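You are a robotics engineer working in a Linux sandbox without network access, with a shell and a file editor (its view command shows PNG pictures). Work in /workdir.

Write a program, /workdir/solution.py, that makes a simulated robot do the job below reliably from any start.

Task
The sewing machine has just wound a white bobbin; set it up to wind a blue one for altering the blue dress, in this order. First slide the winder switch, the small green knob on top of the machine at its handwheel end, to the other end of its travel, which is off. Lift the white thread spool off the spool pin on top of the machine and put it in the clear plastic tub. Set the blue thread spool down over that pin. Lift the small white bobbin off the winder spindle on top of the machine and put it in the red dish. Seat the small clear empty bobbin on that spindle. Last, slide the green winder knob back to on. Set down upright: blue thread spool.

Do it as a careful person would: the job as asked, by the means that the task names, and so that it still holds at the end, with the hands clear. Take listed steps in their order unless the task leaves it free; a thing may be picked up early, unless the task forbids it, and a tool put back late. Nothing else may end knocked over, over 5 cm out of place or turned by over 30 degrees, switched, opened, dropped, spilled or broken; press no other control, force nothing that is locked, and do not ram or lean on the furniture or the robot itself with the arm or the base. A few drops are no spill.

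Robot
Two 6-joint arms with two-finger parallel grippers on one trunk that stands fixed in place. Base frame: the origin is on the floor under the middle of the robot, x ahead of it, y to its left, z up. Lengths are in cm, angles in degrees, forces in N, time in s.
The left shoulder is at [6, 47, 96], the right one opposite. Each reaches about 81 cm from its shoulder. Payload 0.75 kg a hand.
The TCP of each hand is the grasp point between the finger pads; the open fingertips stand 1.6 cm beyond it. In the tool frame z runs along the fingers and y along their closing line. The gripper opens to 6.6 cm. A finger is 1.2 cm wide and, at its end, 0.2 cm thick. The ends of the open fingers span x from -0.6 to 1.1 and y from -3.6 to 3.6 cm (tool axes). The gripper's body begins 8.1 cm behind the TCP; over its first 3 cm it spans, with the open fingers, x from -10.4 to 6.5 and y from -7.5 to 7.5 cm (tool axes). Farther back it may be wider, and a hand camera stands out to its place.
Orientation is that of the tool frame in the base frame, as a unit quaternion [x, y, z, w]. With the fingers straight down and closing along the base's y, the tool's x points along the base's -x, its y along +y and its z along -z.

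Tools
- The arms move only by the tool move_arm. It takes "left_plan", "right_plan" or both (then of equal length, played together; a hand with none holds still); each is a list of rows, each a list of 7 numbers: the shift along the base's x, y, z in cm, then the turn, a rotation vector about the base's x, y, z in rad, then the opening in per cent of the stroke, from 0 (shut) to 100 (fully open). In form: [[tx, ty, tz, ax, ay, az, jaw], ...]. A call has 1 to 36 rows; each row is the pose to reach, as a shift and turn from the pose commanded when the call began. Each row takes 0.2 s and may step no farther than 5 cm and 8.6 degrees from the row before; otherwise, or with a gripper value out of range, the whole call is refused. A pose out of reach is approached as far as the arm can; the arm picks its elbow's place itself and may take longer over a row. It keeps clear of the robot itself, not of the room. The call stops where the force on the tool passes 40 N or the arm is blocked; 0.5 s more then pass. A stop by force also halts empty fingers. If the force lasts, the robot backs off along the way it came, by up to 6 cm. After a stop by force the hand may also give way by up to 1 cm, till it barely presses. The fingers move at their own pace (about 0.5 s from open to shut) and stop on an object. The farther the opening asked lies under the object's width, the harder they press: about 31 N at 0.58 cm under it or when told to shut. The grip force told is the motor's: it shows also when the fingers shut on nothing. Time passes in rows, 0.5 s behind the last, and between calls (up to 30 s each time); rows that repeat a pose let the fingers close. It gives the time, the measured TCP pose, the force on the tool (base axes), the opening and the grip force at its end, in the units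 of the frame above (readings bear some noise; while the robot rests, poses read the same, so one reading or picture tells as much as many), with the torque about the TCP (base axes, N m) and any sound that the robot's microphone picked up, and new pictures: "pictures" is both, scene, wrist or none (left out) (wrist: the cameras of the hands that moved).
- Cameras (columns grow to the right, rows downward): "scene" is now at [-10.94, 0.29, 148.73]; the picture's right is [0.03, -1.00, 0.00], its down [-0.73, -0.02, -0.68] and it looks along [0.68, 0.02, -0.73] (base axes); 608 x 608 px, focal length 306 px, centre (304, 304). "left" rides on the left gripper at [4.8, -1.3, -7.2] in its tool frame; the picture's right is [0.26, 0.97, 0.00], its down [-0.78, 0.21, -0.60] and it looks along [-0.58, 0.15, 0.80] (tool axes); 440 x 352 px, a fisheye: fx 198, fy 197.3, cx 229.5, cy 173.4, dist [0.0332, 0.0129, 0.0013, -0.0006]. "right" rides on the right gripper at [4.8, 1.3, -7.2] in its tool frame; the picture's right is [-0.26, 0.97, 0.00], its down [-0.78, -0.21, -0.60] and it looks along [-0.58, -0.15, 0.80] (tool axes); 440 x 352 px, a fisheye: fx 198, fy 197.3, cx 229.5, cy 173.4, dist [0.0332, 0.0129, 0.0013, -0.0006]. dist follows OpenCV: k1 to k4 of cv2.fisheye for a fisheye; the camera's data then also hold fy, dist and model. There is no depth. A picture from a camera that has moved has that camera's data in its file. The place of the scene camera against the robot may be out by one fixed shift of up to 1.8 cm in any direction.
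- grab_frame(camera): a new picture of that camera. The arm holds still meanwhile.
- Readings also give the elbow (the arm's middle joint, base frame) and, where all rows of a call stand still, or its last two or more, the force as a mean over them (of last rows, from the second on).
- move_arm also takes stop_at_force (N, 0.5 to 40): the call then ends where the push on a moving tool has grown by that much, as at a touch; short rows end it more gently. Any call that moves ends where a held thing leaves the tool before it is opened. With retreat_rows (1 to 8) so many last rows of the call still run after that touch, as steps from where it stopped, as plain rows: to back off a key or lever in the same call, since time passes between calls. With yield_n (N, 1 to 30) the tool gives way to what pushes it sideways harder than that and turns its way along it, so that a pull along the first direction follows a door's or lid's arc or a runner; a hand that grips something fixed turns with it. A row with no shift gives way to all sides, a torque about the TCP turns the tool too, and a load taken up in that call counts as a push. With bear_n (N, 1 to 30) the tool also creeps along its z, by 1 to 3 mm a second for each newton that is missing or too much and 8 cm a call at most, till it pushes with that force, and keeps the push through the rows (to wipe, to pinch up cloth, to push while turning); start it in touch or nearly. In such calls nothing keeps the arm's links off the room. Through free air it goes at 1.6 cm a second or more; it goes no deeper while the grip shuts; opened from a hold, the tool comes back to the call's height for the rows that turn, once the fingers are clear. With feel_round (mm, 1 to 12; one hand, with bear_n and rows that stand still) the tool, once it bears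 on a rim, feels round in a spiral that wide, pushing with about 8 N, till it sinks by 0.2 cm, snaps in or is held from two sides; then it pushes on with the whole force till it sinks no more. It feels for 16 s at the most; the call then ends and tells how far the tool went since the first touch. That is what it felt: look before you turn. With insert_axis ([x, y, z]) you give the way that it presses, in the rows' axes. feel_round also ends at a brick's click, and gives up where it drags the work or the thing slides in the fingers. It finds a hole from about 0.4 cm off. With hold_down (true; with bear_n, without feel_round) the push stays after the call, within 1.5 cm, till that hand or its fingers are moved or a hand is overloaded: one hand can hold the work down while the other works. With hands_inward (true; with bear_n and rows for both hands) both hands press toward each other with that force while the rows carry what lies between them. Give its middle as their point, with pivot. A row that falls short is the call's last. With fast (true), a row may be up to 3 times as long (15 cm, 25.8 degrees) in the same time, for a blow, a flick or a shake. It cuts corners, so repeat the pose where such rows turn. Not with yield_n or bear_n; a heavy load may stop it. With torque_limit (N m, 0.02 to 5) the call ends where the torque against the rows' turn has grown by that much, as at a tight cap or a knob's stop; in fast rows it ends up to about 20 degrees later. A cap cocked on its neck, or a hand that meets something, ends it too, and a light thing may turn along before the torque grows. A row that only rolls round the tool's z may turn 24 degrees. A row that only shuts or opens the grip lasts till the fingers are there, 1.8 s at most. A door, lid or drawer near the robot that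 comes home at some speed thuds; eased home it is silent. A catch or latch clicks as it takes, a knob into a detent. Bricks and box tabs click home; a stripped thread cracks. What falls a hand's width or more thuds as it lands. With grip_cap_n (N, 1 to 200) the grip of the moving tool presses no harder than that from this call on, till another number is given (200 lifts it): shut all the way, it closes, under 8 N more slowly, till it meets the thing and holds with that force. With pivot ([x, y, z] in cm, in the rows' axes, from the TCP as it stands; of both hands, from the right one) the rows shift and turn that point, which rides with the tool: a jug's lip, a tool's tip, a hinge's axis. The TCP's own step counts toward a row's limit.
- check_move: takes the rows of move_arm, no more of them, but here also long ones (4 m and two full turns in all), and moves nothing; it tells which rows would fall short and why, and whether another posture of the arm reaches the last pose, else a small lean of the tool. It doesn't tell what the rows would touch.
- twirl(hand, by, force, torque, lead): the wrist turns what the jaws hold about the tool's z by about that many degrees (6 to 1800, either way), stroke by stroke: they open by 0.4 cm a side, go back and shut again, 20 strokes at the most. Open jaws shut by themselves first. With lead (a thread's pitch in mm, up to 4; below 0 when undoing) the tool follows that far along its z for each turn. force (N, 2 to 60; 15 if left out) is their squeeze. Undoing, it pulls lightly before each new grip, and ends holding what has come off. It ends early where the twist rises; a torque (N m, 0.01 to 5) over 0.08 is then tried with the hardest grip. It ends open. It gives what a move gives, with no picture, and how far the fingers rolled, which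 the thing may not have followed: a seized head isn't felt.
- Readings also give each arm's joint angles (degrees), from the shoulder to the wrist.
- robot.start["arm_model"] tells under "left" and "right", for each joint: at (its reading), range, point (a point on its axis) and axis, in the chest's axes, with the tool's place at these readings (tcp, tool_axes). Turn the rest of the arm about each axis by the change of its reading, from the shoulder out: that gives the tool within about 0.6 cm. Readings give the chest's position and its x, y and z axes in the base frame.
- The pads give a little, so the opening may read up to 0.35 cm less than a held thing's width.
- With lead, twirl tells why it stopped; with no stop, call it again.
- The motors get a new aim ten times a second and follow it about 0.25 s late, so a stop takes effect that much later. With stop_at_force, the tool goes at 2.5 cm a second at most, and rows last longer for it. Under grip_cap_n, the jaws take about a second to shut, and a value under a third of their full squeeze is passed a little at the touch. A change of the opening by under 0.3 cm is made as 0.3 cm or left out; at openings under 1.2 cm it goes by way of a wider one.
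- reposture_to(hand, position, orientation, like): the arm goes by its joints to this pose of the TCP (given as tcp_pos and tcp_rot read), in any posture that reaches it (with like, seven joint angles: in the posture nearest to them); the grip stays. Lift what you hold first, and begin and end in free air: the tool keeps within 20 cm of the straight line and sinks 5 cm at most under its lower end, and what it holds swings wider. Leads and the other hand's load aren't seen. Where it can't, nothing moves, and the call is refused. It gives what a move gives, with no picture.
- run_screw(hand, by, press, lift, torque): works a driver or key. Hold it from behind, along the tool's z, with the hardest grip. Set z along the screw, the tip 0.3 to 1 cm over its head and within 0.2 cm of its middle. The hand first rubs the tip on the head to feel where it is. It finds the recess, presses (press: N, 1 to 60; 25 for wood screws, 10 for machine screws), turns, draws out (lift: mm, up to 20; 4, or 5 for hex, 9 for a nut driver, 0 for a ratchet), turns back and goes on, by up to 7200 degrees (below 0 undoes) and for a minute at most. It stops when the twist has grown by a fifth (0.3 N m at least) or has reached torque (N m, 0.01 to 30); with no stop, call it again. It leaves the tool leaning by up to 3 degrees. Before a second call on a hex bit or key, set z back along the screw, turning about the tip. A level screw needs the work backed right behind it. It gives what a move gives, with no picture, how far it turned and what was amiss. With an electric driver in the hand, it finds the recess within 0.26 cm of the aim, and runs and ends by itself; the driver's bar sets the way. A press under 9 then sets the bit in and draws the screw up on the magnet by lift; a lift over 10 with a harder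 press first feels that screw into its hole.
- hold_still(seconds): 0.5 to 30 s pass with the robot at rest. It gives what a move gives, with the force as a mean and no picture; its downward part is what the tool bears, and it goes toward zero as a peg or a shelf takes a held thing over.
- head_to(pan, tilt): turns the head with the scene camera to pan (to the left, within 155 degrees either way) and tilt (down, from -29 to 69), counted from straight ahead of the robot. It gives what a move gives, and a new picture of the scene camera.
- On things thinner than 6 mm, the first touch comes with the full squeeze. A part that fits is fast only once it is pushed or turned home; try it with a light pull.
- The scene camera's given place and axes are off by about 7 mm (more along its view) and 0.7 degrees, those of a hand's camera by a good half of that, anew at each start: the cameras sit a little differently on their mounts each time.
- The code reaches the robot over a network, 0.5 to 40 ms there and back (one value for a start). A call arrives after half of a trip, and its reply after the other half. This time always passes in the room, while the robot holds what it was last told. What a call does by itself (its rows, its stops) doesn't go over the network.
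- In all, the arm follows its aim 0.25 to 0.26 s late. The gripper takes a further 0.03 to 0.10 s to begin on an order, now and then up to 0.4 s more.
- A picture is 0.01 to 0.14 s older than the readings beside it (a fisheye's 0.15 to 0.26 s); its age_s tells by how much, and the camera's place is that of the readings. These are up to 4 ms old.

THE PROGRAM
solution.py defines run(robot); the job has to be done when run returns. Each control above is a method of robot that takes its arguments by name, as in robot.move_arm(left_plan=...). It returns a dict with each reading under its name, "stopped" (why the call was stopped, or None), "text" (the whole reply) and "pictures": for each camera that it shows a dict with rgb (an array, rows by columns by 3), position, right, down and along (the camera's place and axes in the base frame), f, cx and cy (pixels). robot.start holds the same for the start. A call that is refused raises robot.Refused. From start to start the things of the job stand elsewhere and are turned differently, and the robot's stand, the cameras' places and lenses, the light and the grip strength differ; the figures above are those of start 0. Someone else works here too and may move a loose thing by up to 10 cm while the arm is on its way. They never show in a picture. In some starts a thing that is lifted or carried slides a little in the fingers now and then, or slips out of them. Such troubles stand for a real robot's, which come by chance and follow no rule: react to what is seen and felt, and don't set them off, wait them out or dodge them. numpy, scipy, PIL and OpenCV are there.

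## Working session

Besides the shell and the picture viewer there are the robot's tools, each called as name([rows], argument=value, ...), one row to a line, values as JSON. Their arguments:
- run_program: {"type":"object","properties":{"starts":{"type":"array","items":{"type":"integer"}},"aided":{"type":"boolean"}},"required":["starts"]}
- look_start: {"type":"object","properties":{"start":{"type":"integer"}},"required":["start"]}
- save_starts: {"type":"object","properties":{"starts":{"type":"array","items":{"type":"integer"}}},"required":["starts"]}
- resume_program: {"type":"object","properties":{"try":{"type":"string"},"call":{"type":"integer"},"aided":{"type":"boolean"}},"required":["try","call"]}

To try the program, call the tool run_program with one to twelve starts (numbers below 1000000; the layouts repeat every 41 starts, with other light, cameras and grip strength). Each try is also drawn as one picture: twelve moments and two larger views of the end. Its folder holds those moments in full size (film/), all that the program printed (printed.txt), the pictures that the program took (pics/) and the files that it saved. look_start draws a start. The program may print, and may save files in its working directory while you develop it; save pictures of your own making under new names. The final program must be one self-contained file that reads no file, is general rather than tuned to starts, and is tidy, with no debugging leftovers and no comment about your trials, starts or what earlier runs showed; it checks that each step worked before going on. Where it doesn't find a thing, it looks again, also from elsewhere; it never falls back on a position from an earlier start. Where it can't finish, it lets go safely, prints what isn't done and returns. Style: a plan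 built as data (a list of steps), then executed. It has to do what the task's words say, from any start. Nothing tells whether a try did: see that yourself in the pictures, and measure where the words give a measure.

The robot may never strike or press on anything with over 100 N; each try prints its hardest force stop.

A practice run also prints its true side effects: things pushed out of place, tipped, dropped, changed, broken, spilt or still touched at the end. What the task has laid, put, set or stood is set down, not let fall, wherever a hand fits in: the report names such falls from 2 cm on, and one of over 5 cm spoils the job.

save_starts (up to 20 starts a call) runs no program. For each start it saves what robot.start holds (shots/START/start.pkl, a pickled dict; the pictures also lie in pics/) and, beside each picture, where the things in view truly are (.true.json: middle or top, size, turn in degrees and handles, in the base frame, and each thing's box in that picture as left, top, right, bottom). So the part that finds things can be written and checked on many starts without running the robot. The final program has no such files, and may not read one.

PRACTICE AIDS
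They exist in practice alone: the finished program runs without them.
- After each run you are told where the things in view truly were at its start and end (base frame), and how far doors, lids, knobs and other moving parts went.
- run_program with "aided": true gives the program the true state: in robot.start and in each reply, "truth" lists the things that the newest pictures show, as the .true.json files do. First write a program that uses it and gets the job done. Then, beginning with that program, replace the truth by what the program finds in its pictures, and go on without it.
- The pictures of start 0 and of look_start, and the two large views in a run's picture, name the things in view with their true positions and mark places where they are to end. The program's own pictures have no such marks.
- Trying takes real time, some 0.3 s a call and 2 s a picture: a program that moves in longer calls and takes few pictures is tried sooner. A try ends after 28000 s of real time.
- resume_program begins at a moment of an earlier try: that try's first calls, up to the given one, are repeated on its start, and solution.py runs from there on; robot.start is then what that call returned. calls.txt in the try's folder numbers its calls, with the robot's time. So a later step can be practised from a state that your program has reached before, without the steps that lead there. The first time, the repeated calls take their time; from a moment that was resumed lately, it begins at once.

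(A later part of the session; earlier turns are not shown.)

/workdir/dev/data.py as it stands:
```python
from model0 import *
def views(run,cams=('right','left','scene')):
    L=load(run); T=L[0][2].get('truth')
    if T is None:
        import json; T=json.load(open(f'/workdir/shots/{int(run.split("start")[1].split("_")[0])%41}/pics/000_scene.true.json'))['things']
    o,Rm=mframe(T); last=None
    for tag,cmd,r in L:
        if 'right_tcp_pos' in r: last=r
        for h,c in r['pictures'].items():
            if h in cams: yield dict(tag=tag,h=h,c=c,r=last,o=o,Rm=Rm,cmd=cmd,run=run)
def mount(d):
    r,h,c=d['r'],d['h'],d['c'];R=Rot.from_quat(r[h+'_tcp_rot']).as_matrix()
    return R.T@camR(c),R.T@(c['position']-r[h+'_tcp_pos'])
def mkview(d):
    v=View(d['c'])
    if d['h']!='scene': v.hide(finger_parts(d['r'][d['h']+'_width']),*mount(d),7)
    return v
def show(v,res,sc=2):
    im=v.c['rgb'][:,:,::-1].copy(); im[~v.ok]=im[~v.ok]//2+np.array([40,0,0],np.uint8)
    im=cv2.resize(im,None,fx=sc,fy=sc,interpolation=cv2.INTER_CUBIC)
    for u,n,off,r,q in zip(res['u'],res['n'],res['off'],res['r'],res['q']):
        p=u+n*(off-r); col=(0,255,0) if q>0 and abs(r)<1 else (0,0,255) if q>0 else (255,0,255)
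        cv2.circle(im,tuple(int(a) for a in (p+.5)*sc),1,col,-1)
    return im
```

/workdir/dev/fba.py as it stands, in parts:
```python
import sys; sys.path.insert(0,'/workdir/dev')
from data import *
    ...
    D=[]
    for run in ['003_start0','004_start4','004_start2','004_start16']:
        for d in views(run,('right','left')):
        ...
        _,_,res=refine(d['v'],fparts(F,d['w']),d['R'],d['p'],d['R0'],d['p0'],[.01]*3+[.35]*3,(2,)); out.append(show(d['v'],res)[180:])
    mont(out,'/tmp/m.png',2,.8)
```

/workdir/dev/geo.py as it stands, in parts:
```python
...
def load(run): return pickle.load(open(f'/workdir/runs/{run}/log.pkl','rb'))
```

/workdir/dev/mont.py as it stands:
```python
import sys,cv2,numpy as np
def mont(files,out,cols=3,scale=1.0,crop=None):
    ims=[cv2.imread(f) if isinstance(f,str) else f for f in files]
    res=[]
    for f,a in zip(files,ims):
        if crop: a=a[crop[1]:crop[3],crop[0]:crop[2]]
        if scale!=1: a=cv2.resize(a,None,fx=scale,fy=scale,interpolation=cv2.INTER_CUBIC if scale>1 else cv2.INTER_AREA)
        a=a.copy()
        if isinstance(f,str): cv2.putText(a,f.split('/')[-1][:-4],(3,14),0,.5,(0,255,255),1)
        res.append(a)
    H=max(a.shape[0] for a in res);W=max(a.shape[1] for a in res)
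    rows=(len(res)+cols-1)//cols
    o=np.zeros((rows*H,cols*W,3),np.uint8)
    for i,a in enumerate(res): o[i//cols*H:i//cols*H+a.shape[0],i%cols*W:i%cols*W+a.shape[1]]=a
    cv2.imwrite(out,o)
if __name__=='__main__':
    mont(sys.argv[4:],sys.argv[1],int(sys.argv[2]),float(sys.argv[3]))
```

```bash
cd /workdir/dev; cat > /tmp/a.py <<'E'
import sys; sys.path.insert(0,'/workdir/dev')
from data import *
from mont import mont
D={d['tag']:d for d in views('004_start4',('right','left'))}
ims=[]
for k in ['a','b','c','c2','e','f','g2','h','i','j','lc','le']:
    im=D[k]['c']['rgb'][:,:,::-1].copy(); cv2.putText(im,k,(3,14),0,.5,(0,255,255),1); ims.append(im)
mont(ims,'/tmp/m.png',4,1)
E
python /tmp/a.py
cd /workdir; python - <<'E'
import json,numpy as np
for s in range(30):
    T=[]
    for c in('scene','right','left'):
        T+=json.load(open(f'shots/{s}/pics/000_{c}.true.json'))['things']
    w=[t for t in T if t['name']=='bobbin winder']
    if not w: print(s,'nowinder'); continue
    w=w[0]; a=np.radians(w['yaw']+90); R=np.array([[np.cos(a),-np.sin(a)],[np.sin(a),np.cos(a)]]); o=np.array(w['top'][:2])
    out={}
    for t in T:
        if 'centre' in t and t['centre'][2]<82 :
            out[t['name'][:9]]=(*((np.array(t['centre'][:2])-o)@R).round(1).tolist(),round(t['yaw']-np.degrees(a)))
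    print(s,o,round(np.degrees(a)),out)
E
```

```text
0 [ 51.  -14.5] 0 {'notions t': (-10.0, 57.4, 103), 'thread sp': (2.2, -21.7, -65), 'pin dish': (-11.8, -23.8, -71)}
1 [ 51.  -14.5] 0 {'notions t': (-10.2, 69.0, -94), 'thread sp': (-3.0, -16.1, 172), 'pin dish': (-13.9, -17.9, -110), 'empty bob': (-1.4, -24.2, -172)}
2 [ 46.  -19.5] 0 {'notions t': (-0.9, 72.6, -112), 'thread sp': (-8.9, -13.4, 61), 'pin dish': (-5.8, -26.1, 62), 'empty bob': (-3.8, -15.9, 42)}
3 [ 51.  -14.5] 0 {'notions t': (-9.0, 74.2, 60), 'thread sp': (-4.3, -14.3, -126), 'pin dish': (-13.3, -24.1, -111), 'empty bob': (4.5, -30.0, 153)}
4 [ 51.  -14.5] 0 {'notions t': (-11.8, 73.7, -4), 'thread sp': (5.6, -25.1, -73), 'pin dish': (-8.3, -24.9, -48), 'empty bob': (4.1, -20.1, 174)}
5 [ 51.  -14.5] 0 {'notions t': (-6.3, 66.4, 9), 'thread sp': (4.4, -11.2, -161), 'pin dish': (-11.6, -27.9, 32), 'empty bob': (1.1, -23.3, -133)}
6 [ 51.  -14.5] 0 {'notions t': (-6.6, 49.4, 102), 'thread sp': (-1.5, -10.6, 3), 'pin dish': (-6.8, -23.3, 176), 'empty bob': (5.4, -22.6, -139)}
7 [ 51.  -14.5] 0 {'notions t': (-3.0, 64.6, -111), 'thread sp': (1.6, -16.9, -149), 'pin dish': (-8.7, -18.0, 45), 'empty bob': (-1.8, -8.7, 65)}
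8 [ 51.  -14.5] 0 {'notions t': (-9.0, 63.3, 112), 'thread sp': (3.0, -16.5, 20), 'pin dish': (-10.9, -17.3, 42), 'empty bob': (4.6, -27.2, 49)}
9 [ 51.  -14.5] 0 {'notions t': (-10.4, 67.6, -143), 'thread sp': (-3.7, -15.5, -124), 'pin dish': (-8.6, -26.3, 169), 'empty bob': (-1.7, -9.8, 100)}
10 [ 51.  -14.5] 0 {'notions t': (-1.3, 69.9, -134), 'thread sp': (-2.6, -11.3, -143), 'pin dish': (-9.3, -28.9, -40), 'empty bob': (-1.7, -16.9, 62)}
11 [ 51.  -14.5] 0 {'notions t': (0.3, 68.7, -157), 'thread sp': (-5.6, -11.5, 18), 'pin dish': (-7.8, -25.0, 113), 'empty bob': (6.7, -22.6, 88)}
12 [ 41.  -14.5] 0 {'notions t': (-0.4, 73.8, 116), 'thread sp': (-3.4, -13.2, 114), 'pin dish': (-10.8, -25.4, -167), 'empty bob': (-1.2, -26.8, -70)}
13 [ 51.  -14.5] 0 {'notions t': (-6.0, 72.9, -175), 'thread sp': (-5.2, -10.8, -166), 'pin dish': (-12.9, -19.1, 84), 'empty bob': (4.8, -25.3, -1)}
14 [ 51.  -14.5] 0 {'notions t': (-13.1, 72.8, 115), 'thread sp': (3.0, -14.2, -163), 'pin dish': (-11.5, -24.2, -79), 'empty bob': (5.0, -24.5, -96)}
15 [ 40.  -67.5] -45 {'notions t': (-9.1, 55.6, -6), 'thread sp': (3.4, -11.0, 138), 'pin dish': (-6.3, -20.4, -88), 'empty bob': (0.7, -25.2, 214)}
16 [ 41.  -14.5] 0 {'notions t': (-1.0, 69.1, 3), 'thread sp': (1.6, -10.9, -90), 'pin dish': (-8.5, -25.8, 5), 'empty bob': (-3.8, -9.7, -52)}
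17 [ 41.  -14.5] 0 {'notions t': (-7.3, 53.7, 41), 'thread sp': (-2.2, -26.5, -142), 'pin dish': (-12.4, -18.6, 67), 'empty bob': (-0.7, -19.0, 15)}
18 [ 51.  -14.5] 0 {'notions t': (-7.4, 58.0, -168), 'thread sp': (1.8, -12.8, 132), 'pin dish': (-10.6, -25.6, -33), 'empty bob': (3.5, -26.4, 80)}
19 [ 46.  -14.5] 0 {'notions t': (-10.7, 64.6, 59), 'thread sp': (-1.9, -29.1, 60), 'pin dish': (-7.2, -17.7, 177), 'empty bob': (0.4, -11.0, -104)}
20 [ 51.  -14.5] 0 {'notions t': (-2.6, 56.5, -117), 'thread sp': (3.2, -26.3, 101), 'pin dish': (-8.1, -18.5, -95)}
21 [ 51.  -14.5] 0 {'notions t': (-0.6, 63.3, -168), 'thread sp': (0.2, -18.6, 70), 'pin dish': (-9.7, -13.8, 1), 'empty bob': (6.3, -18.6, -30)}
22 [ 46.  -19.5] 0 {'notions t': (-8.4, 56.1, 27), 'thread sp': (-2.5, -26.8, 15), 'pin dish': (-14.1, -29.2, 73), 'empty bob': (-1.1, -19.6, -157)}
23 [ 51.  -14.5] 0 {'notions t': (-5.6, 52.4, 19), 'thread sp': (5.5, -28.7, 174), 'pin dish': (-10.8, -24.5, -144), 'empty bob': (3.2, -24.5, -144)}
24 [ 51.  -14.5] 0 {'notions t': (-11.3, 59.2, 56), 'thread sp': (3.5, -21.6, 28), 'pin dish': (-0.7, -12.6, 5), 'empty bob': (5.9, -27.9, 141)}
25 [ 32.9 -81.7] -45 {'notions t': (-1.5, 59.9, 54), 'thread sp': (6.8, -12.6, 129), 'pin dish': (-10.3, -16.4, -134), 'empty bob': (0.6, -11.1, -105)}
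26 [ 51.  -19.5] 0 {'notions t': (-9.0, 66.8, -149), 'thread sp': (-9.8, -22.6, 37), 'pin dish': (-11.1, -12.8, -161), 'empty bob': (2.1, -13.2, -78)}
27 [ 51.  -14.5] 0 {'notions t': (-2.9, 53.5, 169), 'thread sp': (-1.1, -26.0, 122), 'pin dish': (-12.9, -20.1, -68), 'empty bob': (-2.0, -15.1, 95)}
28 [ 56.  -19.5] 0 {'notions t': (-3.0, 64.9, -128), 'thread sp': (4.2, -22.2, -37), 'pin dish': (-11.4, -24.7, 31), 'empty bob': (3.8, -28.5, 71)}
29 [ 51.  -14.5] 0 {'notions t': (-4.4, 68.5, -161), 'thread sp': (-11.8, -6.7, 138), 'pin dish': (-12.2, -23.4, 176)}
```

View /tmp/m.png

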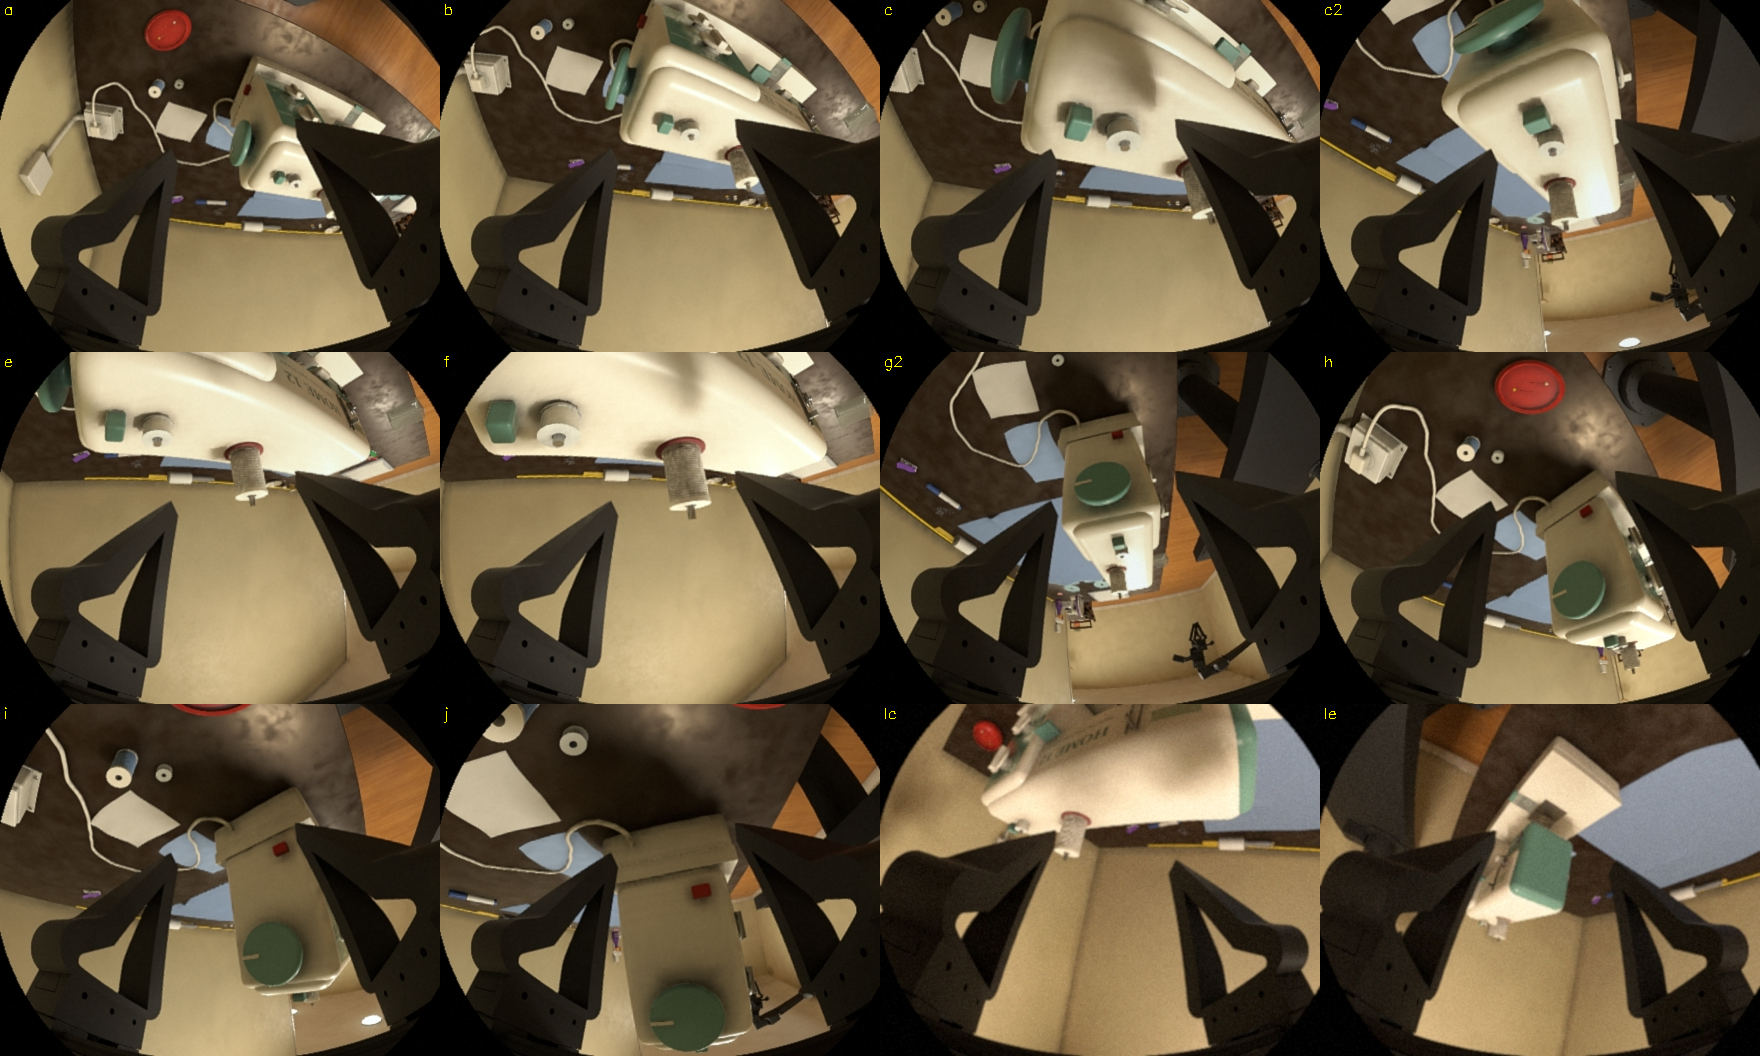

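```bash
cd /workdir/dev; cat > /tmp/a.py <<'E'
import sys; sys.path.insert(0,'/workdir/dev')
from data import *
from mont import mont
import json
L=load('004_start4')
r=L[10][2]; print({k:v for k,v in r.items() if k.startswith('right')}); c=r['pictures']['right']; print({k:v for k,v in c.items() if k!='rgb'})
r=pickle.load(open('/workdir/shots/0/start.pkl','rb')); c=r['pictures']['scene']; print({k:v for k,v in c.items() if k!='rgb'})
for uv,z in (((443,200),76),((538,375),76),((0,362),76),((465,270),79),((520,218),90)):
    d=ray(c,uv)[0]; p=c['position']+d*(z-c['position'][2])/d[2]; print(uv,(p-[51,-14.5,76]).round(1))
ims=[]
for s in range(0,24):
    T=json.load(open(f'/workdir/shots/{s}/pics/000_scene.true.json'))['things']
    b=[t for t in T if t['name']=='notions tub'][0]['box']; u,v=(b[0]+b[2])//2,(b[1]+b[3])//2
    im=pickle.load(open(f'/workdir/shots/{s}/start.pkl','rb'))['pictures']['scene']['rgb'][:,:,::-1]
    im=cv2.copyMakeBorder(im,60,60,60,60,0); ims.append(im[v+15:v+105,u:u+120])
mont(ims,'/tmp/m.png',6,2.2)
E
python /tmp/a.py
```

```text
{'right_tcp_pos': [49.85, -18.06, 109.57], 'right_tcp_rot': [-0.626, 0.749, 0.143, 0.164], 'right_contact_force': [-11.2, -4.8, -4.5], 'right_ft_torque': [-0.05, 0.03, -0.05], 'right_width': 6.58, 'right_grasp_force': 0.1, 'right_joint angles': [25.8, 25.0, 0.0, 51.6, 20.4, 88.6, -51.9], 'right_elbow': [22.28, -39.1, 120.69], "right joints allow a turn about the tool's z of": [220.0, -120.0]}
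{'position': array([ 47.32, -25.18, 114.08]), 'right': array([-0.9105,  0.3963,  0.1183]), 'down': array([0.2887, 0.4043, 0.8679]), 'along': array([ 0.296 ,  0.8243, -0.4825]), 'f': 198.0, 'cx': 229.5, 'cy': 173.4, 'fy': 197.3, 'dist': array([ 0.0332,  0.0129,  0.0013, -0.0006]), 'model': 'fisheye', 'age_s': 0.214}
{'position': array([-10.94,   0.29, 148.73]), 'right': array([ 0.0299, -0.9996,  0.    ]), 'down': array([-0.7296, -0.0218, -0.6835]), 'along': array([ 0.6832,  0.0204, -0.7299]), 'f': 306.2, 'cx': 304.0, 'cy': 304.0, 'age_s': 0.104}
(443, 200) [ 76.1 -47.5   0. ]
(538, 375) [-18.  -46.5   0. ]
(0, 362) [-18.3 100.2   0. ]
(465, 270) [ 21.2 -38.8   3. ]
(520, 218) [ 37.3 -59.3  14. ]
```

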